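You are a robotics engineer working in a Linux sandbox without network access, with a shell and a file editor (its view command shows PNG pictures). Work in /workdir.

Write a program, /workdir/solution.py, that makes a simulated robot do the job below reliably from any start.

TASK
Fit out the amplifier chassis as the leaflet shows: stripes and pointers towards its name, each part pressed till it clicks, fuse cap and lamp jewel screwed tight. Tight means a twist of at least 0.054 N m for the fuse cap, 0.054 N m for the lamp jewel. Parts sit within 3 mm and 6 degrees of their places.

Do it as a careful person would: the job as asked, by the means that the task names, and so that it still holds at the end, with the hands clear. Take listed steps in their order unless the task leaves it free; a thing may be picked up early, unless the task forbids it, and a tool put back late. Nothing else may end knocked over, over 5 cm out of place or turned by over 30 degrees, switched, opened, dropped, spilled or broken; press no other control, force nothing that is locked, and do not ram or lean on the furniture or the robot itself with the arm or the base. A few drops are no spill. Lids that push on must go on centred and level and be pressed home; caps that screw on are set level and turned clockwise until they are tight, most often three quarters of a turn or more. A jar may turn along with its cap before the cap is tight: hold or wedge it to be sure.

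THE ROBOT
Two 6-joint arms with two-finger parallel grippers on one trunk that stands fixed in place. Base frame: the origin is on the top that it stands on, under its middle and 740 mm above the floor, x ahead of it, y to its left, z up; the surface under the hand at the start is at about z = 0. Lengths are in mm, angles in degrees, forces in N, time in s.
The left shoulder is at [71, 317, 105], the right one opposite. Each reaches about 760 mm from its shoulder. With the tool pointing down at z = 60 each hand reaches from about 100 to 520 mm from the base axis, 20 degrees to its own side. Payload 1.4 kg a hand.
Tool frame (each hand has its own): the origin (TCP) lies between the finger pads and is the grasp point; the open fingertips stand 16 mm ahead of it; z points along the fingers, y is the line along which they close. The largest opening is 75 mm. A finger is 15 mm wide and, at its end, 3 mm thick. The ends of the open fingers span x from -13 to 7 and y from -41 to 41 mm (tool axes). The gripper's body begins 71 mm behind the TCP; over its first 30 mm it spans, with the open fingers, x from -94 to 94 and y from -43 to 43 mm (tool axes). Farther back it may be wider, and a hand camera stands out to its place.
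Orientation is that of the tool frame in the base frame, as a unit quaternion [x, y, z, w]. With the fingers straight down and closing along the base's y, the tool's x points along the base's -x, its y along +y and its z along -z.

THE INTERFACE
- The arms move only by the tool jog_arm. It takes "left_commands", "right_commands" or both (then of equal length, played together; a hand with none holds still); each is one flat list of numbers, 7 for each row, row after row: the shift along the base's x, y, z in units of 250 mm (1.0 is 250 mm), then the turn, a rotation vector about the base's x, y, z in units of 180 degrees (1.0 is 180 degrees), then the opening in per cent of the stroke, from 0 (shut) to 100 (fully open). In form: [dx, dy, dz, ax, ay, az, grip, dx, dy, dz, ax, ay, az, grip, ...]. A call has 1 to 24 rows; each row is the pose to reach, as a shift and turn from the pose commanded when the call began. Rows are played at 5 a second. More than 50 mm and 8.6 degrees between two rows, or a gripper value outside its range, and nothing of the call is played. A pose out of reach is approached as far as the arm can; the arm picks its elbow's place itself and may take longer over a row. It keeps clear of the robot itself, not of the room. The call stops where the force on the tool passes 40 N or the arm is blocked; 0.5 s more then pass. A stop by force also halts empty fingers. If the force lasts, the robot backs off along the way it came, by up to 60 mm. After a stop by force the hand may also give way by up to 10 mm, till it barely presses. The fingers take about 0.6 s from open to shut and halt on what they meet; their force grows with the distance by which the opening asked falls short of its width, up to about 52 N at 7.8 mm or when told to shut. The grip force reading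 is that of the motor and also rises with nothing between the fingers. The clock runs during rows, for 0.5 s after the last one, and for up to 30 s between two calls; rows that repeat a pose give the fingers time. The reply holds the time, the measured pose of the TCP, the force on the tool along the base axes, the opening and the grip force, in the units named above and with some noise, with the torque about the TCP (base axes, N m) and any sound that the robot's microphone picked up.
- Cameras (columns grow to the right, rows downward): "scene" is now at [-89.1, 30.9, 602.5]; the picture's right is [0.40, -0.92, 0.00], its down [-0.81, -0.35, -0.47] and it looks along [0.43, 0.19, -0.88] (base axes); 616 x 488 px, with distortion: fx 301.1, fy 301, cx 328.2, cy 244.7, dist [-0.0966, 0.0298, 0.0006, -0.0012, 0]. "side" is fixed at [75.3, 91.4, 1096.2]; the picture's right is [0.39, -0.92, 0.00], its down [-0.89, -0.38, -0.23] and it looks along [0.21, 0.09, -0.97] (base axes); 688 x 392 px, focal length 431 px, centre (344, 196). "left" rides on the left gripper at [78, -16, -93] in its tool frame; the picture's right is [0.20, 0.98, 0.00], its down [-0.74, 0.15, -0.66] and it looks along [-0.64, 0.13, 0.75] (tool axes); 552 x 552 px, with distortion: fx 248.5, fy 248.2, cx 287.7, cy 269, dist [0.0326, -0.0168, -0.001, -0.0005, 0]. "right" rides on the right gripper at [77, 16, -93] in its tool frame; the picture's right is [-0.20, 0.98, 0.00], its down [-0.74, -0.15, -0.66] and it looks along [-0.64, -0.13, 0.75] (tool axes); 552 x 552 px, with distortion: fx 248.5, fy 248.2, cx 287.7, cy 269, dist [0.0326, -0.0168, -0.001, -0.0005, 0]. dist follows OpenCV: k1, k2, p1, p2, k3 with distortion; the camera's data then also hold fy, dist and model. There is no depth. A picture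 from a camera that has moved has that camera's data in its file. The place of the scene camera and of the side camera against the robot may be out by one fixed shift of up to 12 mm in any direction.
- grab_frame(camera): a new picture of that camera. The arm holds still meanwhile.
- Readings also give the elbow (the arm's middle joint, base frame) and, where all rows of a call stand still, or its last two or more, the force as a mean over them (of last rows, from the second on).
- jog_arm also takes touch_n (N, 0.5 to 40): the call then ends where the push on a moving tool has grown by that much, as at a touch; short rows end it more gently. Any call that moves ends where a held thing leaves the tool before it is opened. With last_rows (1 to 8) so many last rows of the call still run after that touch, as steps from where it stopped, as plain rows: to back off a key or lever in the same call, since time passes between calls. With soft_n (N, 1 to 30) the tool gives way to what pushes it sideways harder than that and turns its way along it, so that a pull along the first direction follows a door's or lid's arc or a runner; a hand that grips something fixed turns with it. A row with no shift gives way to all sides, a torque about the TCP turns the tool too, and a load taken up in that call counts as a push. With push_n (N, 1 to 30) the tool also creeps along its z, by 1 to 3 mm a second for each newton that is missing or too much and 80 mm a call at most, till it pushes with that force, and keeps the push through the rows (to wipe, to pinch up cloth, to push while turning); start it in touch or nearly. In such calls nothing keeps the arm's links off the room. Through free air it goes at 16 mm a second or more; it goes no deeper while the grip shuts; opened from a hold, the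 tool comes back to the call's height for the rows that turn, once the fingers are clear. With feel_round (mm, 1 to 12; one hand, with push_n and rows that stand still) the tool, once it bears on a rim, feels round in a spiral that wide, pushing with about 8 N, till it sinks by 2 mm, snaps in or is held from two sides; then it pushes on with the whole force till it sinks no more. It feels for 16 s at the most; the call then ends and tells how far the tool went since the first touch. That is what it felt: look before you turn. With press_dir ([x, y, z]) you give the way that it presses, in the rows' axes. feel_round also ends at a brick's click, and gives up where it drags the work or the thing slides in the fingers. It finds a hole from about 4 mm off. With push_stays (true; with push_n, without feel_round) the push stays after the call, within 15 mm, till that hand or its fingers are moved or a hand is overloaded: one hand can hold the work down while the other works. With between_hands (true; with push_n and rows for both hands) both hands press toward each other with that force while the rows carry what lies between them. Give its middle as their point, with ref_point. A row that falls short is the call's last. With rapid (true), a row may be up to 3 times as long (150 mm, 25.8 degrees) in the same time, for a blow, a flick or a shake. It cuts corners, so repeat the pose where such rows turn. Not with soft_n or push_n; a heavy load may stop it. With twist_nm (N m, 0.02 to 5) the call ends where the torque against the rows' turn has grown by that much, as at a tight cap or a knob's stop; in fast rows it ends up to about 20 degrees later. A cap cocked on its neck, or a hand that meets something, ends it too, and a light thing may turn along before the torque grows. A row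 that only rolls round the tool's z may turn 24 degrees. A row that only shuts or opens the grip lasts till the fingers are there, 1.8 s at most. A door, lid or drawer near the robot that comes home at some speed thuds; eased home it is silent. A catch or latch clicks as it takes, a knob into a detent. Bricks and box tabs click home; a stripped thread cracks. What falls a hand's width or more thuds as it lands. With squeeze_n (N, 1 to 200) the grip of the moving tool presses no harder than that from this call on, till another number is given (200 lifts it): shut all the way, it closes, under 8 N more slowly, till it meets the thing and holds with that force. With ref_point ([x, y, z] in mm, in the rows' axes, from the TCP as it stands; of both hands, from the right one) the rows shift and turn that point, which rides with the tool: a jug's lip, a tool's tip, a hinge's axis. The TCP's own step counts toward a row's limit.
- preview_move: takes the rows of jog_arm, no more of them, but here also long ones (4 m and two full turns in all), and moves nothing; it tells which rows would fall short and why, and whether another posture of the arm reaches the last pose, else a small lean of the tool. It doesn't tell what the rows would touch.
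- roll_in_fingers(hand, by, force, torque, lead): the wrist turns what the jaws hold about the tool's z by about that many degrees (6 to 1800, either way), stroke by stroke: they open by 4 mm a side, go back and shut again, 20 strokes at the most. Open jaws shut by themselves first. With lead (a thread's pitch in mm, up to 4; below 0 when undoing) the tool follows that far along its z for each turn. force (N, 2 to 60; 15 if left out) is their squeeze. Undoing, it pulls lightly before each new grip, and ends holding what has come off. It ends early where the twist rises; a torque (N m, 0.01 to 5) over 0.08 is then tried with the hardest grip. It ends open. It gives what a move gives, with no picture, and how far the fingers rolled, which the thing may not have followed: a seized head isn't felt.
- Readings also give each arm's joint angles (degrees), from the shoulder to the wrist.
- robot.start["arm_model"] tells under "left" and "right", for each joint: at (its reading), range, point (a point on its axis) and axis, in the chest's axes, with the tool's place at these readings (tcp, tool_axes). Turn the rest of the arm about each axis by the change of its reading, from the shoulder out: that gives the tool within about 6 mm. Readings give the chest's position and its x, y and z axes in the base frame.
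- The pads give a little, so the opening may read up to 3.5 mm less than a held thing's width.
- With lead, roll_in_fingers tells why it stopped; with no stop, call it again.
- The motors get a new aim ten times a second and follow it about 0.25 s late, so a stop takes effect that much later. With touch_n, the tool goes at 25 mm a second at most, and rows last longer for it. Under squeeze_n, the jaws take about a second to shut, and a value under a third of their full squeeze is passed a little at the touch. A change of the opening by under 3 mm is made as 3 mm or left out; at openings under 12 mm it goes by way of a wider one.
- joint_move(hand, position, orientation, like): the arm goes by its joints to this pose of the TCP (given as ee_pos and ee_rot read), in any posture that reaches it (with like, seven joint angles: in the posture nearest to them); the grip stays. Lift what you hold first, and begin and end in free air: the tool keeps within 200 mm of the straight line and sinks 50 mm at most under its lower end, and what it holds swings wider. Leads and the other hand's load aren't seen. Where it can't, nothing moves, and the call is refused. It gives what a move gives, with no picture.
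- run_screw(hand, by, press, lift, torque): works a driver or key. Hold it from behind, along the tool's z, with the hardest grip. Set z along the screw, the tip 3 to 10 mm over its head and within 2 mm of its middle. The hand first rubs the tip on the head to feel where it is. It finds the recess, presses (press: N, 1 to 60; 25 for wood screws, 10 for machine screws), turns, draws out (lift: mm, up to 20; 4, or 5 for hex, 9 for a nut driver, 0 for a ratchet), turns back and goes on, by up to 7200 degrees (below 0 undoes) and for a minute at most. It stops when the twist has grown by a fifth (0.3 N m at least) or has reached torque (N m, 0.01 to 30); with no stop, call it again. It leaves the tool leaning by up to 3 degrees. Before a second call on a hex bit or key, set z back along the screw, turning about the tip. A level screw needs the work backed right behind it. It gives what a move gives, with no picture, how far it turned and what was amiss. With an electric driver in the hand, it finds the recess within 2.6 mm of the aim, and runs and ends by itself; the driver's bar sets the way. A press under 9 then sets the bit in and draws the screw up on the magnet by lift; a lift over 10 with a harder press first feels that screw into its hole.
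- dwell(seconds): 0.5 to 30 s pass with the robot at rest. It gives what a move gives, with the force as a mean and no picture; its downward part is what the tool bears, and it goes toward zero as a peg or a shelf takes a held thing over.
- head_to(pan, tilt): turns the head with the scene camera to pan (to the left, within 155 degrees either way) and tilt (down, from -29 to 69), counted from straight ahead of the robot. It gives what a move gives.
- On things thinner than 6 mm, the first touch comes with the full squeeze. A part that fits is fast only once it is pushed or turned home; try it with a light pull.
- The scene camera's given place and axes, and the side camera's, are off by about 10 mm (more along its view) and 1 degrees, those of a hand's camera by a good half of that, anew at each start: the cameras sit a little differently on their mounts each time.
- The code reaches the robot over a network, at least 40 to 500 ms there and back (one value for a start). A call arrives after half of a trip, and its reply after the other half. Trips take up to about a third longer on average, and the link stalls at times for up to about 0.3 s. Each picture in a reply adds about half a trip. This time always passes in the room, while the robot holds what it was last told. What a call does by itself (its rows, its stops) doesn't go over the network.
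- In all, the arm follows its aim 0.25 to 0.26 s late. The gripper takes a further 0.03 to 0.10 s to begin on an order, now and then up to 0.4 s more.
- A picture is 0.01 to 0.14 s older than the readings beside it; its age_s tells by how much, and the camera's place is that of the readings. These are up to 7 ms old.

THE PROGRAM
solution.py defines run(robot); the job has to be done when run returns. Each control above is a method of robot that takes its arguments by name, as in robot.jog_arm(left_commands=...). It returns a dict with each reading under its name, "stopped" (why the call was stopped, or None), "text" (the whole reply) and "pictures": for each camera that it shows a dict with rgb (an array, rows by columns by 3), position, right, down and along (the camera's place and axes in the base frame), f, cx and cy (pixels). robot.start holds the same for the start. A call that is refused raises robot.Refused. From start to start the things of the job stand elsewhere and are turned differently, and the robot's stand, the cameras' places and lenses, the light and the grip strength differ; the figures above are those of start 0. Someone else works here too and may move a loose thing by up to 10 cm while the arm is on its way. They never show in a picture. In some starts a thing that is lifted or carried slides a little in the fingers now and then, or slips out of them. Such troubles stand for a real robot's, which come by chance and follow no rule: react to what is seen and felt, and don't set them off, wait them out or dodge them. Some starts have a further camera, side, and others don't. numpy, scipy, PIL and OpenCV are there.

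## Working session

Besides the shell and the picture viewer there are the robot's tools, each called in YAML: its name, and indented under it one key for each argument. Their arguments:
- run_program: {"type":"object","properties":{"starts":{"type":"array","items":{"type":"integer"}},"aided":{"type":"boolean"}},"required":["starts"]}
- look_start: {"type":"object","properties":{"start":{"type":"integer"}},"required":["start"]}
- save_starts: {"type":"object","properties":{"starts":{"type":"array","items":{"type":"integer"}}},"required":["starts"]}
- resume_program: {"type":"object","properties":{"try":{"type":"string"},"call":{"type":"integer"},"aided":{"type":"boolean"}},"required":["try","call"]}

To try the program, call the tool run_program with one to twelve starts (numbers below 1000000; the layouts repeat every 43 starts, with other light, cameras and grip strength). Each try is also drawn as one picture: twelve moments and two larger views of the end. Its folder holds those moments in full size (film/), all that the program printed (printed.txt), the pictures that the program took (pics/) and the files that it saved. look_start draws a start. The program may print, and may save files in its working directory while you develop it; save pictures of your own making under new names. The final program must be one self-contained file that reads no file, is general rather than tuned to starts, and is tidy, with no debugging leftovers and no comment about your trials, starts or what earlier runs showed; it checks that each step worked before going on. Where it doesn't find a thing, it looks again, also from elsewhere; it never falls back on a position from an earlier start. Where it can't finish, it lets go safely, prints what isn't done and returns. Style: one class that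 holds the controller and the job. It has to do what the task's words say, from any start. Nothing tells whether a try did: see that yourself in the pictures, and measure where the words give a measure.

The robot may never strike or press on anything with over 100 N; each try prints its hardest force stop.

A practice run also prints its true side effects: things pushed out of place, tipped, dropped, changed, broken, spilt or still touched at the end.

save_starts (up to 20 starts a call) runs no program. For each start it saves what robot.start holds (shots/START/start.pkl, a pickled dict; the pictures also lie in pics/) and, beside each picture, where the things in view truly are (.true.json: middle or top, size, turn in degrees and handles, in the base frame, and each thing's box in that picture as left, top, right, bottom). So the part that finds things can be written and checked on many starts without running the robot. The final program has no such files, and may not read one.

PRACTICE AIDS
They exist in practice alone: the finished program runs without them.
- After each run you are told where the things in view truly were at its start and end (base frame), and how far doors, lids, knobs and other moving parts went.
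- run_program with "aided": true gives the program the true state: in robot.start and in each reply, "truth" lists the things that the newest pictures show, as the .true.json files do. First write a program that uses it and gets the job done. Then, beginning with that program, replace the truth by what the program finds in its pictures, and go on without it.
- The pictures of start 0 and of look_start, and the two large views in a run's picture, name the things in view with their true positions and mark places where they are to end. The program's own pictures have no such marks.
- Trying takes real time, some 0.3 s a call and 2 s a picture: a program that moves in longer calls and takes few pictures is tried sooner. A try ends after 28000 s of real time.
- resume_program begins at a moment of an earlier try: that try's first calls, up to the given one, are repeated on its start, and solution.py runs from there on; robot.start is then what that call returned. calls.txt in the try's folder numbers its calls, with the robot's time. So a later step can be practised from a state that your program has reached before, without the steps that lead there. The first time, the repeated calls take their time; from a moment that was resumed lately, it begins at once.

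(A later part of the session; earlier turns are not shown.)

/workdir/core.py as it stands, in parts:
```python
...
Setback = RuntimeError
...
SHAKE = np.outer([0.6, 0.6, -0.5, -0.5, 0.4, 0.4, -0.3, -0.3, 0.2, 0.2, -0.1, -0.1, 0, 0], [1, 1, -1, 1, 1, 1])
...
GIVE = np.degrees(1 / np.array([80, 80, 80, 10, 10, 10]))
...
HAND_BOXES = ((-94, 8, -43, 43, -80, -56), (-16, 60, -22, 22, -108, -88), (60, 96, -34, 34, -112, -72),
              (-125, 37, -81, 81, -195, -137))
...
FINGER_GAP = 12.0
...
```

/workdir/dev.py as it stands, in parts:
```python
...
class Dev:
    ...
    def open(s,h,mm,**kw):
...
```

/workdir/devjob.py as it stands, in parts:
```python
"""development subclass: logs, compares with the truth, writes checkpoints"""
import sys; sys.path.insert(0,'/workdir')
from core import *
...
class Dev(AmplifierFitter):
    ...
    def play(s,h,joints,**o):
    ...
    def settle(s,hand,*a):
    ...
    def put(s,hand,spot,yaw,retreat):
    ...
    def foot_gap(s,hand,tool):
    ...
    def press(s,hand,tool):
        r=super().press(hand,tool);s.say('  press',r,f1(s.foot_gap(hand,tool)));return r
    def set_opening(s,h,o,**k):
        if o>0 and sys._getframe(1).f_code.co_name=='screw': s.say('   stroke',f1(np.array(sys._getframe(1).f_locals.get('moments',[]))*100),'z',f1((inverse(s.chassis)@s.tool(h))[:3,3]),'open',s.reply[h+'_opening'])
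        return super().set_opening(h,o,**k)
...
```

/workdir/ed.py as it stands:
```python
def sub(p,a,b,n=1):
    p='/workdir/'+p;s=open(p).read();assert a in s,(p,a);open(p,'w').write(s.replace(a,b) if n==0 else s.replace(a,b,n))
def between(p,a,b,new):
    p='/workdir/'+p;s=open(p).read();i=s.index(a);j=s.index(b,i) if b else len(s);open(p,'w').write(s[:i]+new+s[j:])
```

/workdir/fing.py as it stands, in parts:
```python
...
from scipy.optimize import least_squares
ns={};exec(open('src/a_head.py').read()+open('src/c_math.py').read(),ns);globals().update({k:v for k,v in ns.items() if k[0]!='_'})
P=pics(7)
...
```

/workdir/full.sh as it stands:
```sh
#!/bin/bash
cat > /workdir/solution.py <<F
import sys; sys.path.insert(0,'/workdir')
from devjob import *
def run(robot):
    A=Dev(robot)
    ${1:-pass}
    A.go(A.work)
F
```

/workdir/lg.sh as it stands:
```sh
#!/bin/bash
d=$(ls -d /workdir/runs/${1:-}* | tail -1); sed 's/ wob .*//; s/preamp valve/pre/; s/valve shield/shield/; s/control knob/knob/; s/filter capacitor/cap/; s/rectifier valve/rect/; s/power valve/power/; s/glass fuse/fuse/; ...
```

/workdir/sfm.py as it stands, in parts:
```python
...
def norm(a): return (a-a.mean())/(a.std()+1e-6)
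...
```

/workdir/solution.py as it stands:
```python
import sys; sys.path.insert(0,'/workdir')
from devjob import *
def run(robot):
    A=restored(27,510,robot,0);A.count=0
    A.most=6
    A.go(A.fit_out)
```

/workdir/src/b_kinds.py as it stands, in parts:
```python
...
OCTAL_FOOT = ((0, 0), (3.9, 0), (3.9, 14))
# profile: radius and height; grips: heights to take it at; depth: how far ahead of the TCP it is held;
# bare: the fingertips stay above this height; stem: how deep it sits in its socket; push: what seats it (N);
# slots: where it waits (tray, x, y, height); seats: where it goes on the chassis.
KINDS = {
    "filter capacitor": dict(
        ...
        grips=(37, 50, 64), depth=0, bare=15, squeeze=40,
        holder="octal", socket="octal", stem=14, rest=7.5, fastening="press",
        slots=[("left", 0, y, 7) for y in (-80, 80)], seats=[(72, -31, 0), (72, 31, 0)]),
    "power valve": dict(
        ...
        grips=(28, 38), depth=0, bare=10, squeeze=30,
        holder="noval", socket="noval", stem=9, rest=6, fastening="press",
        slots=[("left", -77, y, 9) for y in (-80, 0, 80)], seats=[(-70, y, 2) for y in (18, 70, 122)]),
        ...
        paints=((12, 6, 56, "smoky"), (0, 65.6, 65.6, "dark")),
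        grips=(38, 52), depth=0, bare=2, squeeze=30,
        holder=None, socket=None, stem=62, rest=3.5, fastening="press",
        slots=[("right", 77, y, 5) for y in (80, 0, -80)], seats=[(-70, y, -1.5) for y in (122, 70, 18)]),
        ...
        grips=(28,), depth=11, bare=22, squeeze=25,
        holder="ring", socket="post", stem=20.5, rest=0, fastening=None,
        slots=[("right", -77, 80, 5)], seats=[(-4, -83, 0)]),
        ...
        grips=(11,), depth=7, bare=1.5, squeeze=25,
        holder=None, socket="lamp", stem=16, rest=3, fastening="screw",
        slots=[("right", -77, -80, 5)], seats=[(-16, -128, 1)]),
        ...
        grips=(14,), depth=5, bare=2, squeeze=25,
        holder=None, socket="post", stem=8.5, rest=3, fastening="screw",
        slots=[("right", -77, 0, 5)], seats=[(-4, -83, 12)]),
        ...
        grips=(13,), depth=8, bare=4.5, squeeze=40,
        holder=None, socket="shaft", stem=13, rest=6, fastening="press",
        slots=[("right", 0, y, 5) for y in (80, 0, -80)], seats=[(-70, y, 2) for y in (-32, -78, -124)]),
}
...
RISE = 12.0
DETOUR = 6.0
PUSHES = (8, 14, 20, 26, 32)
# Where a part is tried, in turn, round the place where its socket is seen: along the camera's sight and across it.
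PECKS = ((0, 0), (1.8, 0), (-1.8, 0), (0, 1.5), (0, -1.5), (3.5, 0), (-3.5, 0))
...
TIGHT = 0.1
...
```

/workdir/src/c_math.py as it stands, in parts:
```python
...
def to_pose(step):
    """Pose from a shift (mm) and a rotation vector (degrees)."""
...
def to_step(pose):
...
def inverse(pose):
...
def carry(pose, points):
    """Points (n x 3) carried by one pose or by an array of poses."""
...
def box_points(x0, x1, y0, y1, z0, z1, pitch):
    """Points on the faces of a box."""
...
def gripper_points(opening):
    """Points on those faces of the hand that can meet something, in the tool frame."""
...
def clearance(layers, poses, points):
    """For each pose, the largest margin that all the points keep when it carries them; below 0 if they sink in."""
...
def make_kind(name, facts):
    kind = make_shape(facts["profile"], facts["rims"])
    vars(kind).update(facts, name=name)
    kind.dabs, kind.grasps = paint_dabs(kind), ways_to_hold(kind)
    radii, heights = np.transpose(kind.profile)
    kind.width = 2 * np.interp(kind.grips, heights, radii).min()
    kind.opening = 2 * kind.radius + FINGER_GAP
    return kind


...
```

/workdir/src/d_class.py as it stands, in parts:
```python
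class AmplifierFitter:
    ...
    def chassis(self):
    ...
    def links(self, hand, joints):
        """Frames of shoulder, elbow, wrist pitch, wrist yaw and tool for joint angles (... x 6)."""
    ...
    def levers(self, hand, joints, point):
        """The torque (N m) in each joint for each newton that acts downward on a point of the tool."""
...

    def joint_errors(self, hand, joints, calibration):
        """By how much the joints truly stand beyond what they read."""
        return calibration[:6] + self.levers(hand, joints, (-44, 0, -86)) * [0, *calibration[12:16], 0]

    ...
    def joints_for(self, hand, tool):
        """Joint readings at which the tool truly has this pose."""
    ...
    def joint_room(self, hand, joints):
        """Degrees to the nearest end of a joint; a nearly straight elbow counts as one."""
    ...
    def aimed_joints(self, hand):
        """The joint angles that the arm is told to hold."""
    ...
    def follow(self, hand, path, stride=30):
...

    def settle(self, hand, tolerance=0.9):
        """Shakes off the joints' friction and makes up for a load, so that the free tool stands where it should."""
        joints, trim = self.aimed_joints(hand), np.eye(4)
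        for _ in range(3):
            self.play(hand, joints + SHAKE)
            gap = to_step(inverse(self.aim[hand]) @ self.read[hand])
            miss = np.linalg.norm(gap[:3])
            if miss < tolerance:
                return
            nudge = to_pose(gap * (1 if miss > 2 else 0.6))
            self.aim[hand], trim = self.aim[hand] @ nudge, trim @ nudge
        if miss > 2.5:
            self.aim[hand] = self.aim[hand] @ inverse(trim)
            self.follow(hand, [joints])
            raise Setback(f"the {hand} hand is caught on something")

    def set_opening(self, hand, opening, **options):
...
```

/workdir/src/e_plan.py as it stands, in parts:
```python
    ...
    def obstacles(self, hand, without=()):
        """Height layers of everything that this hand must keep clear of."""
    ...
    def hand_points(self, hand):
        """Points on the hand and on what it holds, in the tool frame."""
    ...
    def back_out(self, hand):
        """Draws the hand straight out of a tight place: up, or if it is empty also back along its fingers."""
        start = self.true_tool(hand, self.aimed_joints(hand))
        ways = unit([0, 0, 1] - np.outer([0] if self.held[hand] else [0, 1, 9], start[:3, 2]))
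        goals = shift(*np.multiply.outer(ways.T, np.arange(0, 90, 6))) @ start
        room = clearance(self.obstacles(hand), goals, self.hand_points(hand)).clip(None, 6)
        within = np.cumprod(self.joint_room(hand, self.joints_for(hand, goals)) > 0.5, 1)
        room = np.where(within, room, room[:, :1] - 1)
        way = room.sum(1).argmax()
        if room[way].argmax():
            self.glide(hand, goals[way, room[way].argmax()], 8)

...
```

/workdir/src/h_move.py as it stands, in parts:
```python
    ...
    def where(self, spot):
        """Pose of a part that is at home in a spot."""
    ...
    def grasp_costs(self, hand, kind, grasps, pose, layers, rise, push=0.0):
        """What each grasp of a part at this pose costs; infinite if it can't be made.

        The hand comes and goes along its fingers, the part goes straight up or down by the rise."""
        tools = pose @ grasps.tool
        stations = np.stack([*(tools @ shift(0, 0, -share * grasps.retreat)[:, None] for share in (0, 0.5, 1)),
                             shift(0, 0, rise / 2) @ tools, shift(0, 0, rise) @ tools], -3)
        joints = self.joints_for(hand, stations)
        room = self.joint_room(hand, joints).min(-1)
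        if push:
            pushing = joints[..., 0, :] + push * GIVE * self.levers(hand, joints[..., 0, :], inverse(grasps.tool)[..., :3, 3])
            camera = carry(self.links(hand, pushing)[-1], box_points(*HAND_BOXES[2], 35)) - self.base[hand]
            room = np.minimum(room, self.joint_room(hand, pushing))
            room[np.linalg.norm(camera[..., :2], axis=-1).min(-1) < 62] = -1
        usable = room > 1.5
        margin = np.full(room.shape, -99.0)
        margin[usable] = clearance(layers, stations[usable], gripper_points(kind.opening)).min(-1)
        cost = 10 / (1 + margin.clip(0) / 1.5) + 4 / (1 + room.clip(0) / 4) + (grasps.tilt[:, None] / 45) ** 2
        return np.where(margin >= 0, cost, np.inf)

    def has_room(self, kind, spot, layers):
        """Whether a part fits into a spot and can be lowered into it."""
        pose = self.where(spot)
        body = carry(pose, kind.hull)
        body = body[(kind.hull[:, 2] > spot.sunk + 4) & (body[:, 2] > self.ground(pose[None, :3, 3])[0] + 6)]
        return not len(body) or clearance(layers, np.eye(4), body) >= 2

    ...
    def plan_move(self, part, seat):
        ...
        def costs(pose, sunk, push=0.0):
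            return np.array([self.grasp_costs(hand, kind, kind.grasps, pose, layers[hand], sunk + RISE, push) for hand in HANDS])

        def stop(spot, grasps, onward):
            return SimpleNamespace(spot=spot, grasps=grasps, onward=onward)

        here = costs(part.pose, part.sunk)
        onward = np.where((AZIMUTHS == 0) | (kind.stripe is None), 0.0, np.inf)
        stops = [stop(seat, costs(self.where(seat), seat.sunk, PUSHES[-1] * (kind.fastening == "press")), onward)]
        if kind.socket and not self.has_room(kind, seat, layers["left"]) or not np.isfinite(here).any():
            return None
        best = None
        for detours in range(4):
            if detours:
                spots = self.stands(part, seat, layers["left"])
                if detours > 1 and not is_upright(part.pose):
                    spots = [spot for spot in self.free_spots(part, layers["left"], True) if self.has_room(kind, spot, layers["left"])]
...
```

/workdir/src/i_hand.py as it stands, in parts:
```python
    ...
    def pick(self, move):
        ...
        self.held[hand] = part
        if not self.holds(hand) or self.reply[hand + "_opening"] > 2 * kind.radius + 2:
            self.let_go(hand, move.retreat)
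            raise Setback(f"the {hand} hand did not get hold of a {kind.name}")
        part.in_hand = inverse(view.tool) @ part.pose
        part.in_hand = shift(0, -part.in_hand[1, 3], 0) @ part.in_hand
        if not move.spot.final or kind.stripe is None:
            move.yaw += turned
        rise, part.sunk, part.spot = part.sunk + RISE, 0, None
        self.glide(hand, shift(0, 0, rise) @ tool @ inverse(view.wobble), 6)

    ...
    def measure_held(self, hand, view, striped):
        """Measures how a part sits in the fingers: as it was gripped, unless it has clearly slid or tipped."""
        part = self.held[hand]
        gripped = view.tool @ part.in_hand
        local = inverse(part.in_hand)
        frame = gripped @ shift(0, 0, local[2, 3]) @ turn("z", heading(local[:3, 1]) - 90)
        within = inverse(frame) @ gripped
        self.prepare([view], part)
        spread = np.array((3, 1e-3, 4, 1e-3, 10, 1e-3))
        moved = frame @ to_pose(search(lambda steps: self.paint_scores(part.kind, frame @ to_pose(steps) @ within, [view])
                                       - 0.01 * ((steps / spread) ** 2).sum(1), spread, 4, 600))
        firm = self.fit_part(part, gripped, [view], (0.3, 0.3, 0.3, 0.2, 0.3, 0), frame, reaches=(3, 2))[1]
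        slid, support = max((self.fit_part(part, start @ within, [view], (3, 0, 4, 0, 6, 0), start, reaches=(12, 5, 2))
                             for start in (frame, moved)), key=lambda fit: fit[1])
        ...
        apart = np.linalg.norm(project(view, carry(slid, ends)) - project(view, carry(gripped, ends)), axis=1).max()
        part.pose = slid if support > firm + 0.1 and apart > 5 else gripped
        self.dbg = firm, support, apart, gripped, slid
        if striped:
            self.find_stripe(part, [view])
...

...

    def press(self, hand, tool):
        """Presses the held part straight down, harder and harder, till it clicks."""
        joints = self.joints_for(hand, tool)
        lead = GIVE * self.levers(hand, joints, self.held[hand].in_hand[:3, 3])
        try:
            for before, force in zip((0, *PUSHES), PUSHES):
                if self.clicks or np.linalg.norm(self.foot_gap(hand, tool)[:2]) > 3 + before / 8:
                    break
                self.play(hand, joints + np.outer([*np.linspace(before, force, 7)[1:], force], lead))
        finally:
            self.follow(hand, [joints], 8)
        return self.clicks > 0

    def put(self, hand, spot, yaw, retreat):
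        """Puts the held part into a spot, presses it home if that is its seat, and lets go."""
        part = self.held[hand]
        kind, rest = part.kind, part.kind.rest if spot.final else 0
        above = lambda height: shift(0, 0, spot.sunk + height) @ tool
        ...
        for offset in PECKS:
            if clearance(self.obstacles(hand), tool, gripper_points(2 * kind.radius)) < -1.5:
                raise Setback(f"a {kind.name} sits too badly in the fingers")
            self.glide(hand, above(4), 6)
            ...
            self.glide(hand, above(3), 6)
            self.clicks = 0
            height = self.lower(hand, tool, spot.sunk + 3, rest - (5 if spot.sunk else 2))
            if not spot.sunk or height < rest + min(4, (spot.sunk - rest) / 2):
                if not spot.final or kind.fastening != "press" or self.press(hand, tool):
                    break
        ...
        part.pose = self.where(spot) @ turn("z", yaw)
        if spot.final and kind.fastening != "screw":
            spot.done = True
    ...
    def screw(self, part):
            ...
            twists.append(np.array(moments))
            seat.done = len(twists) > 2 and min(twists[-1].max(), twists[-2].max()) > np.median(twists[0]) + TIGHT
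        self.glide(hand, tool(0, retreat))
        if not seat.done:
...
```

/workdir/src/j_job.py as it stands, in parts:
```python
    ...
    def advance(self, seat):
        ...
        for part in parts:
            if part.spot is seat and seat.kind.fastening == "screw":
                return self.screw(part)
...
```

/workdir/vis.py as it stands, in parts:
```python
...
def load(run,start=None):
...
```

```bash
cd /workdir && cat > /tmp/e1.py <<'E'
import sys; sys.path.insert(0,'/workdir')
from ed import *
k='src/b_kinds.py'
sub(k,'''holder="octal", socket="octal", stem=14, rest=7.5, fastening="press",
        slots=[("left", 0, y, 7)''','''holder="octal", socket="octal", stem=14, rest=7.5, push=20,
        slots=[("left", 0, y, 7)''')
sub(k,'stem=14, rest=7.5, fastening="press"','stem=14, rest=7.5, push=26',0)
sub(k,'stem=9, rest=6, fastening="press"','stem=9, rest=6, push=20')
sub(k,'stem=62, rest=3.5, fastening="press"','stem=62, rest=3.5, push=26')
sub(k,'stem=20.5, rest=0, fastening=None','stem=20.5, rest=0, push=0')
sub(k,'stem=16, rest=3, fastening="screw"','stem=16, rest=3, push=0')
sub(k,'stem=8.5, rest=3, fastening="screw"','stem=8.5, rest=3, push=0')
sub(k,'stem=13, rest=6, fastening="press"','stem=15, rest=4.3, push=20')
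sub(k,'seats=[(-70, y, 2) for y in (-32, -78, -124)]','seats=[(-70, y, 0) for y in (-32, -78, -124)]')
sub(k,'grips=(38, 52), depth=0, bare=2, squeeze=30','grips=(38, 52), depth=0, bare=2, squeeze=45')
between(k,'# profile: radius and height;','KINDS = {','''# profile: radius and height; rims: heights of its sharp edges; paints: radius, from and to which height, tint;
# grips: heights to take it at; depth: how far ahead of the TCP it is held; bare: the fingertips stay above this height;
# stem: how deep it sits in its socket; rest: how far above its seat it stays unless pressed or screwed;
# push: what presses it home (N); slots: where it waits (tray, x, y, height); seats: where it goes on the chassis.
''')
sub(k,'PUSHES = (8, 14, 20, 26, 32)\n','''# How far (mm, degrees) the command may lie beyond the tool in a push; any further, and the arm counts as blocked.
MOST_LEAD = np.array([135, 25])
''')
sub('src/c_math.py','''    kind.opening = 2 * kind.radius + FINGER_GAP
''','''    kind.opening = 2 * kind.radius + FINGER_GAP
    kind.screwed = kind.rest > 0 and not kind.push
''')
d='src/d_class.py'
between(d,'    def settle(self','    def set_opening','''    def settle(self, hand, tolerance=0.9):
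        """Shakes off the joints' friction and makes up for a load, so that the free tool stands where it should."""
        joints, trim, gaps = self.aimed_joints(hand), np.eye(4), []
        for _ in range(3):
            self.play(hand, joints + SHAKE)
            gaps.append((self.read[hand] - self.aim[hand])[:3, 3])
            if np.linalg.norm(gaps[-1] * [1, 1, 0.5]) < tolerance:
                return
            nudge = to_pose(to_step(inverse(self.aim[hand]) @ self.read[hand]) * (1 if np.linalg.norm(gaps[-1]) > 5 else 0.6))
            self.aim[hand], trim = self.aim[hand] @ nudge, trim @ nudge
        if np.linalg.norm(np.mean(gaps[1:], 0) * [1, 1, 0.6]) > 3:
            self.aim[hand] = self.aim[hand] @ inverse(trim)
            self.follow(hand, [joints])
            raise Setback(f"the {hand} hand is caught on something")

''')
sub(d,'''    def joint_errors(self''','''    def strain(self, hand, joints, pushing):
        """Which share of the allowed lead a push takes that aims at other joint angles than the arm has."""
        gap = inverse(self.links(hand, joints)[-1]) @ self.links(hand, pushing)[-1]
        angle = np.degrees(np.arccos(np.clip((np.trace(gap, axis1=-2, axis2=-1) - 2) / 2, -1, 1)))
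        return np.maximum(np.linalg.norm(gap[..., :3, 3], axis=-1) / MOST_LEAD[0], angle / MOST_LEAD[1])

    def joint_errors(self''')
h='src/h_move.py'
between(h,'        if push:\n','    def has_room','''        strain = np.zeros(room.shape)
        if push:
            lead = GIVE * self.levers(hand, joints[..., 0, :], inverse(grasps.tool)[..., :3, 3])
            pushing = joints[..., 0, :] + (push + 6) * lead
            camera = carry(self.links(hand, pushing)[-1], box_points(*HAND_BOXES[2], 35)) - self.base[hand]
            room = np.minimum(room, self.joint_room(hand, pushing))
            strain = self.strain(hand, joints[..., 0, :], pushing)
            room[(np.linalg.norm(camera[..., :2], axis=-1).min(-1) < 62) | (strain > 1.05)] = -1
        usable = room > 1.5
        margin = np.full(room.shape, -99.0)
        margin[usable] = clearance(layers, stations[usable], gripper_points(kind.opening)).min(-1)
        cost = 10 / (1 + margin.clip(0) / 1.5) + 4 / (1 + room.clip(0) / 4) + (grasps.tilt[:, None] / 45) ** 2 + 5 * strain ** 3
        return np.where(margin >= 0, cost + self.doubt * self.rng.uniform(size=cost.shape), np.inf)

''')
sub(h,'PUSHES[-1] * (kind.fastening == "press")','kind.push')
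sub(d,'        self.clicks = 0\n','        self.clicks = 0\n        self.doubt = 0.0\n')
i='src/i_hand.py'
between(i,'    def press(self','    def put(self','''    def press(self, hand, tool):
        """Presses the held part straight down, harder and harder, till it clicks."""
        part, joints = self.held[hand], self.joints_for(hand, tool)
        lead = GIVE * self.levers(hand, joints, part.in_hand[:3, 3])
        forces = np.arange(part.kind.push + 13)
        forces = forces[self.strain(hand, joints, joints + np.outer(forces, lead)) < 1.05]
        forces = np.linspace(0, forces[-1], int(forces[-1] / 6.4) + 2)
        try:
            for before, force in zip(forces, forces[1:]):
                if self.clicks or np.linalg.norm(self.foot_gap(hand, tool)[:2]) > 4 + 0.3 * before:
                    break
                self.play(hand, joints + np.outer([*np.linspace(before, force, 7)[1:], force], lead))
        finally:
            self.follow(hand, [joints], 8)
        return self.clicks > 0

''')
sub(i,'if not spot.final or kind.fastening != "press" or self.press(hand, tool):','if not spot.final or not kind.push or self.press(hand, tool):')
sub(i,'if spot.final and kind.fastening != "screw":','if spot.final and not kind.screwed:')
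sub('src/j_job.py','seat.kind.fastening == "screw"','seat.kind.screwed')
sub(i,'''            if clearance(self.obstacles(hand), tool, gripper_points(2 * kind.radius)) < -1.5:
''','''            if part.slid and clearance(self.obstacles(hand), tool, gripper_points(2 * kind.radius)) < -1.5:
''')
sub(i,'''        part.pose = slid if support > firm + 0.1 and apart > 5 else gripped
''','''        part.pose = gripped
        if support > firm + 0.1 and apart > 5:
            part.pose, part.slid = slid, True
''')
sub(i,'rise, part.sunk, part.spot = part.sunk + RISE, 0, None','rise, part.sunk, part.spot, part.slid = part.sunk + RISE, 0, None, False')
sub('src/e_plan.py','self.hand_points(hand)).clip(None, 6)','self.hand_points(hand)).clip(None, 10)')
sub(i,'''            seat.done = len(twists) > 2 and min(twists[-1].max(), twists[-2].max()) > np.median(twists[0]) + TIGHT
''','''            twist = np.array(twists[-2:]) - np.median(twists[:2])
            seat.done = len(twists) > 2 and min(*twist.max(1), np.median(twist[-1])) > TIGHT
''')
E
python3 /tmp/e1.py && python3 build.py && grep -n "fastening\|PUSHES" src/*.py devjob.py; cat vis.py | head -60; ls shots | wc -l; python3 -c "
import json,glob
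t=json.load(open(sorted(glob.glob('/workdir/shots/1/pics/*scene*.true.json'))[0]))
print(type(t)); 
for x in (t if isinstance(t,list) else t['things'])[:30]: print({k:v for k,v in x.items() if k not in ('box',)})" | cut -c1-260
```

```text
from core import *
import pickle,mont
np.set_printoptions(precision=2,suppress=True,linewidth=170)
def vcam(v,C,half,res=None,n=300,up=(0,0,1)):
    """virtual camera at the view's place, looking at C; returns picture and projector"""
    C=np.array(C,float);o=v.pose[:3,3];z=unit(C-o);x=unit(np.cross(z,up));y=np.cross(z,x)
    g=(np.arange(n)-(n-1)/2)*2*half/n
    P=C+g[None,:,None]*x+g[:,None,None]*y
    uv=project(v,P).astype(np.float32);im=cv2.remap(np.ascontiguousarray(v.rgb).astype(np.uint8),uv[...,0],uv[...,1],cv2.INTER_CUBIC)
    D=np.linalg.norm(C-o)
    def pr(X):
        d=np.asarray(X,float)-o;return np.stack([d@x,d@y],-1)/(d@z)[...,None]*D*n/(2*half)+(n-1)/2
    pr.ray=lambda u:(o,unit(C+(u[0]-(n-1)/2)*2*half/n*x+(u[1]-(n-1)/2)*2*half/n*y-o))
    return np.ascontiguousarray(im[...,::-1]),pr
def dots(im,p,c=(0,255,0)):
    for u in np.reshape(p,(-1,2)):
        if 0<=u[0]<im.shape[1]-1 and 0<=u[1]<im.shape[0]-1: im[int(round(u[1])),int(round(u[0]))]=c
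def circ(x,y,z,r,n=40):
    a=np.linspace(0,2*np.pi,n,endpoint=False);return np.c_[x+r*np.cos(a),y+r*np.sin(a),a*0+z]
def box(x0,x1,y0,y1,z0,z1,n=30):
    c=np.array([(x,y,z) for x in(x0,x1) for y in (y0,y1) for z in (z0,z1)],float)
    return np.concatenate([np.linspace(c[i],c[i^b],n) for i in range(8) for b in(1,2,4) if i<i^b])
def lab(im,t): cv2.putText(im,str(t),(2,12),0,0.4,(0,255,255),1);return im
def gain(im,g=0.6): return (255*(im/255.)**g).astype(np.uint8)
def ray(v,u):
    K=np.array([[v.focal[0],0,v.centre[0]],[0,v.focal[1],v.centre[1]],[0,0,1]])
    n=cv2.undistortPointsIter(np.array(u,float).reshape(-1,1,2),K,np.array(v.dist,float),None,None,(3,20,1e-9)).reshape(2)
    return v.pose[:3,3],unit(v.pose[:3,:3]@[*n,1])
def onz(v,u,z):
    o,d=ray(v,u);return o+d*(z-o[2])/d[2]
def load(run,start=None):
    import glob
    d=sorted(glob.glob(f'/workdir/runs/{run:03d}_start{"*" if start is None else start}'))[0]
    D=pickle.load(open(d+'/views.pkl','rb'))
    A=AmplifierFitter(SimpleNamespace(start=pickle.load(open('/workdir/shots/0/start.pkl','rb'))))
    vars(A).update(D['state'])
    for v in D['views']:
        v.rgb=v.rgb.astype(np.float32);v.grey=v.rgb.mean(2);v.free=v.free.astype(np.float32);v.gradients=gradients(v.rgb)
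        if hasattr(v,'hand'): A.place_view(v)
    return A,D['views']
def upright(v): return np.ascontiguousarray(v.rgb[::-1,::-1,::-1]).astype(np.uint8)
def axis_frame(foot,top):
    z=unit(np.array(top,float)-foot);x=unit(np.cross([0.01,1,0.02],z));T=shift(*foot);T[:3,:3]=np.c_[x,np.cross(z,x),z];return T
def side(v,T,H,R=24,res=0.2,lo=-8):
    e=carry(inverse(T),[v.pose[:3,3]])[0];s=unit(np.array([-e[1],e[0],0]))
    z=np.arange(H+12,lo,-res);r=np.arange(-R,R,res)
    P=z[:,None,None]*[0,0,1]+r[None,:,None]*s
    uv=project(v,carry(T,P)).astype(np.float32);im=gain(cv2.remap(v.rgb.astype(np.uint8),uv[...,0],uv[...,1],cv2.INTER_CUBIC))[...,::-1].copy()
    for zz in range(0,int(H)+1,5):
        y=int(round((H+12-zz)/res));cv2.line(im,(0,y),(12 if zz%10 else 6,y),(0,255,0),1)
        if zz%10==0: cv2.putText(im,str(zz),(7,y+4),0,0.35,(0,255,255),1)
    def pr(X):
        d=X-e;n=np.cross(s,[0,0,1]);Y=e+d*((-e@n)/(d@n))[:,None];return np.c_[(Y@s+R)/res,(H+12-Y[:,2])/res]
    return im,pr,e
_D={}
def data(st):
    if not _D: _D.update(pickle.load(open('/workdir/data.pkl','rb')))
    D=_D[st];A=AmplifierFitter(SimpleNamespace(start=pickle.load(open('/workdir/shots/0/start.pkl','rb'))));vars(A).update(D['state']);V=[]
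    for w in D['views']:
        v=SimpleNamespace(**vars(w));v.rgb=v.rgb.astype(np.float32);v.grey=v.rgb.mean(2);v.free=v.free.astype(np.float32);v.gradients=gradients(v.rgb);V.append(v)
60
<class 'dict'>
{'name': 'filter capacitor', 'centre': [340.0, 640.0, 44.0], 'size': [33.0, 33.0, 74.0], 'yaw': -87.0, 'tilt': 0, 'foot_top_z': [7.0, 81.0]}
{'name': 'filter capacitor', 'centre': [340.0, 480.0, 44.0], 'size': [33.0, 33.0, 74.0], 'yaw': -80.0, 'tilt': 0, 'foot_top_z': [7.0, 81.0]}
{'name': 'rectifier valve', 'centre': [397.0, 674.0, 23.0], 'size': [39.0, 39.0, 98.0], 'yaw': -112.0, 'tilt': 86, 'foot_top_z': [-2.0, 49.0]}
{'name': 'power valve', 'centre': [417.0, 560.0, 51.0], 'size': [32.0, 32.0, 88.0], 'yaw': -97.0, 'tilt': 0, 'foot_top_z': [7.0, 95.0]}
{'name': 'power valve', 'centre': [417.0, 480.0, 51.0], 'size': [32.0, 32.0, 88.0], 'yaw': -95.0, 'tilt': 0, 'foot_top_z': [7.0, 95.0]}
{'name': 'preamp valve', 'centre': [263.0, 640.0, 38.0], 'size': [21.0, 21.0, 58.0], 'yaw': -81.0, 'tilt': 0, 'foot_top_z': [9.0, 67.0]}
{'name': 'preamp valve', 'centre': [263.0, 560.0, 38.0], 'size': [21.0, 21.0, 58.0], 'yaw': -102.0, 'tilt': 0, 'foot_top_z': [9.0, 67.0]}
{'name': 'preamp valve', 'centre': [263.0, 480.0, 38.0], 'size': [21.0, 21.0, 58.0], 'yaw': -82.0, 'tilt': 0, 'foot_top_z': [9.0, 67.0]}
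{'name': 'valve shield', 'centre': [417.0, 20.0, 37.0], 'size': [27.0, 27.0, 64.0], 'yaw': -83.0, 'tilt': 0, 'foot_top_z': [5.0, 70.0]}
{'name': 'valve shield', 'centre': [417.0, -60.0, 37.0], 'size': [27.0, 27.0, 64.0], 'yaw': -91.0, 'tilt': 0, 'foot_top_z': [5.0, 70.0]}
{'name': 'valve shield', 'centre': [417.0, -140.0, 37.0], 'size': [27.0, 27.0, 64.0], 'yaw': -95.0, 'tilt': 0, 'foot_top_z': [5.0, 70.0]}
{'name': 'control knob', 'centre': [340.0, 20.0, 15.0], 'size': [27.0, 27.0, 20.0], 'yaw': -95.0, 'tilt': 0, 'foot_top_z': [5.0, 25.0]}
{'name': 'control knob', 'centre': [340.0, -60.0, 15.0], 'size': [27.0, 27.0, 20.0], 'yaw': -96.0, 'tilt': 0, 'foot_top_z': [5.0, 25.0]}
{'name': 'control knob', 'centre': [340.0, -140.0, 15.0], 'size': [27.0, 27.0, 20.0], 'yaw': -91.0, 'tilt': 0, 'foot_top_z': [5.0, 25.0]}
{'name': 'fuse cap', 'centre': [263.0, -60.0, 18.0], 'size': [22.0, 22.0, 25.0], 'yaw': -90.0, 'tilt': 0, 'foot_top_z': [5.0, 30.0]}
{'name': 'lamp jewel', 'centre': [263.0, -140.0, 15.0], 'size': [22.0, 22.0, 20.0], 'yaw': -90.0, 'tilt': 0, 'foot_top_z': [5.0, 25.0]}
```

```bash
cd /workdir && ./full.sh "A.most=8"
```

```text
(no output)
```

run_program:
  starts: [24,1,3]
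  aided: true

```text
start 24: the program ran to its end; ended at 2832 s after 1325 calls; force stops 0; side effects: va knob2 is still touched; picture: runs/029_start24/film.png
truly, at the start (base frame, mm): filter capacitor middle [290.0, 490.0, 44.0], turned -87.0 degrees; filter capacitor middle [290.0, 330.0, 44.0], turned -80.0 degrees; rectifier valve middle [367.0, 490.0, 56.0], turned -83.0 degrees; power valve middle [367.0, 410.0, 51.0], turned -97.0 degrees; power valve middle [367.0, 330.0, 51.0], turned -95.0 degrees; preamp valve middle [213.0, 490.0, 38.0], turned -81.0 degrees; preamp valve middle [213.0, 410.0, 38.0], turned -102.0 degrees; preamp valve middle [213.0, 330.0, 38.0], turned -82.0 degrees; valve shield middle [367.0, -130.0, 37.0], turned -83.0 degrees; valve shield middle [367.0, -210.0, 37.0], turned -91.0 degrees; valve shield middle [367.0, -290.0, 37.0], turned -95.0 degrees; control knob middle [290.0, -130.0, 15.0], turned -95.0 degrees; control knob middle [290.0, -210.0, 15.0], turned -96.0 degrees; control knob middle [290.0, -290.0, 15.0], turned -91.0 degrees; fuse cap middle [213.0, -210.0, 18.0], turned -90.0 degrees; lamp jewel middle [213.0, -290.0, 15.0], turned -90.0 degrees
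truly, at the end (base frame, mm): filter capacitor middle [362.0, 69.0, 87.0], turned -90.0 degrees; filter capacitor middle [362.0, 131.0, 87.0], turned -89.0 degrees; rectifier valve middle [290.0, 208.0, 99.0], turned -90.0 degrees; power valve middle [290.0, 140.0, 94.0], turned -90.0 degrees; power valve middle [290.0, 72.0, 94.0], turned -90.0 degrees; preamp valve middle [220.0, 170.0, 81.0], turned -89.0 degrees; preamp valve middle [220.0, 222.0, 81.0], turned -88.0 degrees; valve shield middle [220.0, 222.0, 80.0], turned -142.0 degrees; valve shield middle [220.0, 170.0, 80.0], turned -11.0 degrees; valve shield middle [220.0, 118.0, 80.0], turned 6.0 degrees; control knob middle [235.0, -144.0, 15.0], turned -95.0 degrees; control knob middle [219.0, 72.0, 86.0], turned -71.0 degrees; control knob middle [371.0, -181.0, 15.0], turned -59.0 degrees; fuse cap middle [286.0, 17.0, 75.0], turned 70.0 degrees; lamp jewel middle [274.0, -28.0, 61.0], turned -40.0 degrees; amplifier chassis middle [290.0, 100.0, 54.0], turned -90.0 degrees
a control knob is not where it was
a control knob does not go into its place
a control knob does not go into its place
a control knob does not go into its place
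a control knob does not go into its place
a control knob does not go into its place
a control knob does not go into its place
a control knob does not go into its place
done 14

start 1: the program ran to its end; ended at 370 s after 177 calls; force stops 0; side effects: none; picture: runs/029_start1/film.png
truly, at the start (base frame, mm): filter capacitor middle [340.0, 640.0, 44.0], turned -87.0 degrees; filter capacitor middle [340.0, 480.0, 44.0], turned -80.0 degrees; rectifier valve middle [397.0, 674.0, 23.0], turned -112.0 degrees; power valve middle [417.0, 560.0, 51.0], turned -97.0 degrees; power valve middle [417.0, 480.0, 51.0], turned -95.0 degrees; preamp valve middle [263.0, 640.0, 38.0], turned -81.0 degrees; preamp valve middle [263.0, 560.0, 38.0], turned -102.0 degrees; preamp valve middle [263.0, 480.0, 38.0], turned -82.0 degrees; valve shield middle [417.0, 20.0, 37.0], turned -83.0 degrees; valve shield middle [417.0, -60.0, 37.0], turned -91.0 degrees; valve shield middle [417.0, -140.0, 37.0], turned -95.0 degrees; control knob middle [340.0, 20.0, 15.0], turned -95.0 degrees; control knob middle [340.0, -60.0, 15.0], turned -96.0 degrees; control knob middle [340.0, -140.0, 15.0], turned -91.0 degrees; fuse cap middle [263.0, -60.0, 18.0], turned -90.0 degrees; lamp jewel middle [263.0, -140.0, 15.0], turned -90.0 degrees
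truly, at the end (base frame, mm): filter capacitor middle [412.0, 281.0, 87.0], turned -90.0 degrees; filter capacitor middle [412.0, 219.0, 87.0], turned -89.0 degrees; rectifier valve middle [397.0, 674.0, 23.0], turned -112.0 degrees; power valve middle [340.0, 290.0, 94.0], turned -91.0 degrees; power valve middle [340.0, 222.0, 94.0], turned -89.0 degrees; preamp valve middle [263.0, 640.0, 38.0], turned -81.0 degrees; preamp valve middle [263.0, 560.0, 38.0], turned -102.0 degrees; preamp valve middle [263.0, 480.0, 38.0], turned -82.0 degrees; valve shield middle [417.0, 20.0, 37.0], turned -83.0 degrees; valve shield middle [417.0, -60.0, 37.0], turned -91.0 degrees; valve shield middle [417.0, -140.0, 37.0], turned -95.0 degrees; control knob middle [340.0, 20.0, 15.0], turned -95.0 degrees; control knob middle [340.0, -60.0, 15.0], turned -96.0 degrees; control knob middle [340.0, -140.0, 15.0], turned -91.0 degrees; fuse cap middle [263.0, -60.0, 18.0], turned -90.0 degrees; lamp jewel middle [263.0, -140.0, 15.0], turned -90.0 degrees
no hand can bring a rectifier valve to its place
no hand can bring a rectifier valve to its place
no hand can bring a rectifier valve to its place
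no hand can bring a rectifier valve to its place
no hand can bring a rectifier valve to its place
no hand can bring a rectifier valve to its place
no hand can bring a rectifier valve to its place
no hand can bring a rectifier valve to its place
done 4

start 3: the program ran to its end; ended at 2038 s after 837 calls; force stops 0; side effects: none; picture: runs/029_start3/film.png
truly, at the start (base frame, mm): filter capacitor middle [290.0, 640.0, 44.0], turned -87.0 degrees; filter capacitor middle [290.0, 480.0, 44.0], turned -80.0 degrees; rectifier valve middle [367.0, 640.0, 56.0], turned -83.0 degrees; power valve middle [367.0, 560.0, 51.0], turned -97.0 degrees; power valve middle [367.0, 480.0, 51.0], turned -95.0 degrees; preamp valve middle [213.0, 640.0, 38.0], turned -81.0 degrees; preamp valve middle [213.0, 560.0, 38.0], turned -102.0 degrees; preamp valve middle [213.0, 480.0, 38.0], turned -82.0 degrees; valve shield middle [367.0, 20.0, 37.0], turned -83.0 degrees; valve shield middle [367.0, -60.0, 37.0], turned -91.0 degrees; valve shield middle [367.0, -140.0, 37.0], turned -95.0 degrees; control knob middle [290.0, 20.0, 15.0], turned -95.0 degrees; control knob middle [290.0, -60.0, 15.0], turned -96.0 degrees; control knob middle [290.0, -140.0, 15.0], turned -91.0 degrees; fuse cap middle [213.0, -60.0, 18.0], turned -90.0 degrees; lamp jewel middle [213.0, -140.0, 15.0], turned -90.0 degrees
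truly, at the end (base frame, mm): filter capacitor middle [362.0, 219.0, 87.0], turned -90.0 degrees; filter capacitor middle [362.0, 281.0, 87.0], turned -90.0 degrees; rectifier valve middle [290.0, 358.0, 99.0], turned -89.0 degrees; power valve middle [290.0, 290.0, 94.0], turned -89.0 degrees; power valve middle [290.0, 222.0, 94.0], turned -89.0 degrees; preamp valve middle [220.0, 372.0, 81.0], turned -89.0 degrees; preamp valve middle [220.0, 320.0, 81.0], turned -90.0 degrees; preamp valve middle [220.0, 268.0, 81.0], turned -92.0 degrees; valve shield middle [220.0, 372.0, 80.0], turned 10.0 degrees; valve shield middle [220.0, 320.0, 80.0], turned 9.0 degrees; valve shield middle [220.0, 268.0, 80.0], turned -114.0 degrees; control knob middle [220.0, 218.0, 60.0], turned -92.0 degrees; control knob middle [220.0, 172.0, 60.0], turned -91.0 degrees; control knob middle [220.0, 126.0, 60.0], turned -90.0 degrees; fuse cap middle [286.0, 167.0, 75.0], turned -60.0 degrees; lamp jewel middle [274.0, 122.0, 61.0], turned 74.0 degrees
a filter capacitor stands otherwise than it seemed
a lamp jewel is not where it was
the stripe of a control knob does not show
done 17
```

```bash
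cd /workdir && for s in 24 1 3; do ls -l --time-style=full-iso runs/029_start$s/ck*.pkl | awk '{print $7}' | sort | sed -n '1p;$p' | tr '\n' ' '; ls runs/029_start$s/pics/*.png | wc -l; tail -1 runs/029_start$s/log.txt; done; ./lg.sh 029_start24 | grep -E "=== seat|SETB|SLID|False|PUT" | cut -c1-150 | awk '{$2="";print}' | sed -n '1,140p' | tr '\n' ';' | sed 's/=== /\n/g'
```

```text
01:59:18.503306446 02:25:24.488955796 206
1325  2832s done 14 cpu 91
01:59:27.421503575 02:01:52.179222864 43
 177   370s done 4 cpu 29
01:59:21.160850267 02:14:23.476636619 131
 837  2037s done 17 cpu 59
42  
seat 0 cap cpu 13;71  PUT [72 -31 0] yaw 0;89  
seat 1 cap cpu 18;100  PUT [-0.1 230.2 -43] yaw -1;113  
seat 1 cap cpu 20;123  PUT [72 31 0] yaw 0;141  
seat 2 power cpu 22;155  PUT [0 -28 0] yaw 0;173  
seat 3 power cpu 25;182  PUT [0 40 0] yaw 0;199  
seat 4 rect cpu 27;209  PUT [0 108 0] yaw 0;228  
seat 5 pre cpu 29;255  PUT [-70 18 2] yaw 0;273  
seat 6 pre cpu 33;283  PUT [-70 70 2] yaw 0;299  
seat 7 pre cpu 35;308  PUT [-70 122 2] yaw 0;324  
seat 8 shield cpu 37;334  PUT [-70 122 -1.5] yaw 300;354  
seat 9 shield cpu 40;368  PUT [-70 70 -1.5] yaw 80;388  
seat 10 shield cpu 42;401  PUT [-70 18 -1.5] yaw 100;422  
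seat 11 fuse cpu 45;436  PUT [-4 -83 0] yaw 0;450  
seat 12 jewel cpu 47;461  PUT [-16 -128 1] yaw 50;474  
seat 12 jewel cpu 48;624  
seat 13 fuse cap cpu 49;641  PUT [-4 -83 12] yaw 160;657  
seat 13 fuse cap cpu 51;764  
seat 14 knob cpu 51;770  m False 0.05 0.04 knob at [0.6 -229.8 -44.2] yaw -4.9 | err [55.6 14.3 0.8] T -5 tilt 0 foot -45 known marks 0;771  SETBACK a knob is not where it was;771  
seat 14 knob cpu 52;799  PUT [-70 -32 0] yaw 0;849  SETBACK a knob does not go into its place;850  PUT [-40 -330 -45] yaw 210;864  
seat 14 knob cpu 59;874  PUT [-70 -32 0] yaw 0;922  SETBACK a knob does not go into its place;923  PUT [-90 -270 -45] yaw 290;936  
seat 14 knob cpu 65;945  PUT [-70 -32 0] yaw 0;991  SETBACK a knob does not go into its place;992  PUT [80 -280 -45] yaw 30;1005  
seat 14 knob cpu 69;1016  PUT [-70 -32 0] yaw 0;1064  SETBACK a knob does not go into its place;1065  PUT [10 -280 -45] yaw 320;1079  
seat 14 knob cpu 74;1088  PUT [-70 -32 0] yaw 0;1135  SETBACK a knob does not go into its place;1136  PUT [-90 -270 -45] yaw 250;1150  
seat 14 knob cpu 79;1159  PUT [-70 -32 0] yaw 0;1188  press False [-0.4 2.4 7.7];1201  press False [0 0.8 8];1221  SETBACK a knob does not go into its place;1222  PUT [-40 -330 -45] yaw 280;1236  
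seat 14 knob cpu 84;1245  PUT [-70 -32 0] yaw 0;1296  SETBACK a knob does not go into its place;1297  PUT [-90 -270 -45] yaw 30;1310  
seat 14 knob cpu 89;1321  PUT [-70 -32 0] yaw 0;1325  held knob at [-70.6 -26.1 25.3] yaw 0.1 tilt 1 | err [0.5 1.8 -0.7] T 19 tilt 0 foot 26 sup 0.12 0.39 apart 7.5 SLID [0 6 -1.5 1 0 0] marks;1325  SETBACK a knob sits too badly in the fingers;
```

```bash
cd /workdir && ./lg.sh 029_start24 | sed -n '/^ 764 .*===/,/^ 864 /p' | cut -c1-170; ./lg.sh 029_start24 | grep stroke | cut -c1-80
```

```text
 764 1616s === seat 14 knob cpu 51
 764 1616s plan knob [0.6 -229.8 -44.2] left cost 8.4 tilt 10 az -160 h 21 yaw 0 final 0.1s
 764 1616s plan knob [0.6 -309.7 -44.2] right cost 8.9 tilt 0 az 90 h 21 yaw 0 final 0.1s
 764 1616s plan knob [0.3 -389.8 -44.6] right cost 8.9 tilt 0 az 90 h 21 yaw 0 final 0.1s
 764 1616s PICK left knob at [0.6 -229.8 -44.2] yaw -4.9 | err [0.6 0.2 0.8] T -5 tilt 0 foot -45
 769 1632s settle [-0.1 -1.2 2.2] [-1.3 -0.2 0.1] [-0.5 1 -4.1] q [71.3 49.5 51.4 77.2 100.1 -93.4]
 770 1632s m False 0.05 0.04 knob at [0.6 -229.8 -44.2] yaw -4.9 | err [55.6 14.3 0.8] T -5 tilt 0 foot -45 known marks 0
 771 1634s SETBACK a knob is not where it was
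 771 1634s === seat 14 knob cpu 52
 789 1668s m True 0.87 0.65 knob at [-54.7 -243.8 -44.3] yaw -4.7 | err [0.3 0.2 0.7] T -5 tilt 0 foot -45 known marks 7
 789 1668s plan knob [-54.7 -243.8 -44.3] right cost 19.5 tilt 0 az -20 h 21 yaw 90 via [-160 -190 -50] 0.3s
 789 1668s plan knob [0.7 -309.7 -44.2] right cost 8.9 tilt 0 az 90 h 21 yaw 0 final 0.1s
 789 1668s plan knob [0.4 -389.7 -44.6] right cost 8.9 tilt 0 az 90 h 21 yaw 0 final 0.1s
 789 1668s PICK right knob at [0.7 -309.7 -44.2] yaw -5.6 | err [0.7 0.3 0.8] T -6 tilt 0 foot -45
 794 1682s m True 0.82 0.51 knob at [0.1 -309.7 -45] yaw -6.2 | err [0.1 0.3 0] T -6 tilt 0 foot -45 known marks 0
 797 1687s m True 0.78 0.50 knob at [0.4 -309.4 -45] yaw -6.2 | err [0.4 0.6 0] T -6 tilt 0 foot -45 known marks 0
 799 1691s opening 19.4
 799 1691s PUT [-70 -32 0] yaw 0
 803 1701s held knob at [-70.3 -31.7 28] yaw 0 tilt 0.2 | err [0.6 0.3 0] T 0 tilt 0 foot 28 sup 0.45 0.51 apart 0.7 marks 4
 806 1707s held knob at [-70.1 -31.3 19.1] yaw 0.1 tilt 0.3 | err [-0.1 0.7 0.1] T 1 tilt 0 foot 19 sup 0.47 0.55 apart 0.7 marks 4
 808 1713s lower [-0.1 0.6 10.1] F [0 1.4 4.5]
 813 1727s settle [-0.3 -0.6 1.5] [-0.7 -0.5 -0.7] [0 0.9 0.3] q [67.6 39.8 58.1 82.8 88.4 -21.9]
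 814 1727s held knob at [-69 -31 19.4] yaw 0.2 tilt 0.2 | err [-0.1 0 0.4] T 1 tilt 0 foot 19 sup 0.49 0.56 apart 0.6 marks 4
 816 1733s lower [-0.6 -1.1 11.1] F [0 -2.1 4.4]
 820 1740s held knob at [-69.4 -29.7 18.6] yaw 0 | err [0.6 0.3 -0.4] T 0 tilt 0 foot 19 sup 0.47 0.51 apart 0.7 marks 4
 822 1746s lower [0.1 2.3 9.6] F [1.4 1.6 5.1]
 827 1756s held knob at [-69.6 -34 18] yaw 0 tilt 0.2 | err [0.5 0 0] T 0 tilt 0 foot 18 sup 0.46 0.52 apart 0.7 marks 4
 829 1763s lower [0.6 -1.8 12.2] F [0.4 0.4 6.1]
 834 1773s held knob at [-71.2 -31.1 18.3] yaw 0.1 tilt 0.3 | err [-0.2 0.9 0.3] T 1 tilt 0 foot 18 sup 0.47 0.53 apart 0.7 marks 4
 836 1779s lower [-2.2 0.6 10.2] F [0.7 0.6 4.3]
 840 1786s held knob at [-66.9 -32 18.8] yaw 0 tilt 0.2 | err [0.1 -0.1 -0.2] T 0 tilt 0 foot 19 sup 0.48 0.55 apart 0.7 marks 5
 842 1792s lower [-0.4 -2.7 11.9] F [0.9 -0.7 5.3]
 846 1799s held knob at [-69.2 -28.8 18.5] yaw -0.2 | err [0.8 0.2 -0.5] T 0 tilt 0 foot 19 sup 0.46 0.53 apart 0.8 marks 4
 848 1806s lower [1 0.1 12.3] F [-0.3 1.3 5.7]
 849 1808s SETBACK a knob does not go into its place
 850 1809s PUT [-40 -330 -45] yaw 210
 854 1819s held knob at [-40.8 -330.1 -32.9] yaw -150.3 tilt 0.3 | err [0.3 -1.1 0.1] T -150 tilt 0 foot -33 sup 0.44 0.44 apart 0.5 marks 0
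 857 1825s held knob at [-40.1 -329.4 -40.9] yaw -150.2 | err [-0.1 -1.5 0.1] T -150 tilt 0 foot -41 sup 0.47 0.45 apart 0.3 marks 0
 859 1829s lower [2.3 0.2 0] F [-0.1 -0.3 1.5]
 864 1834s m True 0.82 0.64 knob at [-38.1 -329.1 -45] yaw -150.4 | err [-0.1 -0.1 0] T -150 tilt 0 foot -45 known marks 0
 474 1009s stroke [] z [-19.2 -125.4 51.8] open 33.1
 485 1030s stroke [3 9] z [-14.9 -130.2 22.7] open 20.9
 493 1048s stroke [0 5] z [-15.5 -129.4 22.7] open 20.9
 500 1062s stroke [-1 0] z [-15.4 -129.5 22.8] open 20.9
 508 1079s stroke [4 0] z [-14.9 -129.9 22.8] open 20.9
 515 1093s stroke [1 -2] z [-14.7 -129.8 22.5] open 20.9
 522 1107s stroke [1 2] z [-15.2 -130.2 21.9] open 20.9
 529 1121s stroke [1 8] z [-15.2 -129.5 22] open 20.9
 536 1135s stroke [4 1] z [-15 -130.3 22.2] open 21.3
 543 1149s stroke [-1 1] z [-15 -130.4 21.6] open 21.3
 550 1163s stroke [0 3] z [-15 -130.2 22.3] open 21.3
 557 1177s stroke [1 2] z [-15 -130 21.2] open 21.3
 564 1191s stroke [4 4] z [-14.9 -130.1 21.9] open 21.3
 571 1205s stroke [2 1] z [-16 -128.9 22] open 21.3
 579 1222s stroke [3 4] z [-15 -129.7 20.2] open 21.3
 586 1236s stroke [0 1] z [-15.3 -129.4 21.3] open 20.9
 594 1253s stroke [0 4] z [-15.1 -129.8 20.7] open 20.9
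 601 1267s stroke [3 6] z [-15.1 -130.2 20.8] open 20.9
 608 1281s stroke [-2 3] z [-15.2 -129.6 20.4] open 20.9
 615 1295s stroke [1 23] z [-14.5 -130.8 20] open 20.9
 622 1310s stroke [18 33] z [-15.6 -129 19.6] open 20.5
 657 1392s stroke [] z [-13.7 -84.8 65] open 33.8
 670 1418s stroke [2 3 5 5] z [-2.7 -82.2 33.4] open 21.7
 679 1437s stroke [2 1 0 -1] z [-2.5 -82.4 34.7] open 20.9
 688 1456s stroke [-1 1 4 5] z [-3 -82.3 34.2] open 20.9
 698 1478s stroke [0 -1 1 1] z [-3 -82.3 34.1] open 21.3
 707 1497s stroke [5 1 1 1] z [-3.1 -82.8 33.4] open 21.7
 716 1516s stroke [1 3 2 0] z [-3.3 -82.8 33.8] open 21.3
 726 1538s stroke [4 4 2 4] z [-2.3 -82.1 32.1] open 20.9
 735 1557s stroke [3 1 -2 1] z [-2.7 -82.1 32.4] open 20.9
 744 1576s stroke [1 2 4 10] z [-3.4 -82.5 32] open 21.3
 753 1594s stroke [-1 17 23 16] z [-3.4 -82.7 31] open 21.7
 762 1613s stroke [9 28 23 17] z [-3.1 -82.4 31.2] open 21.7
```

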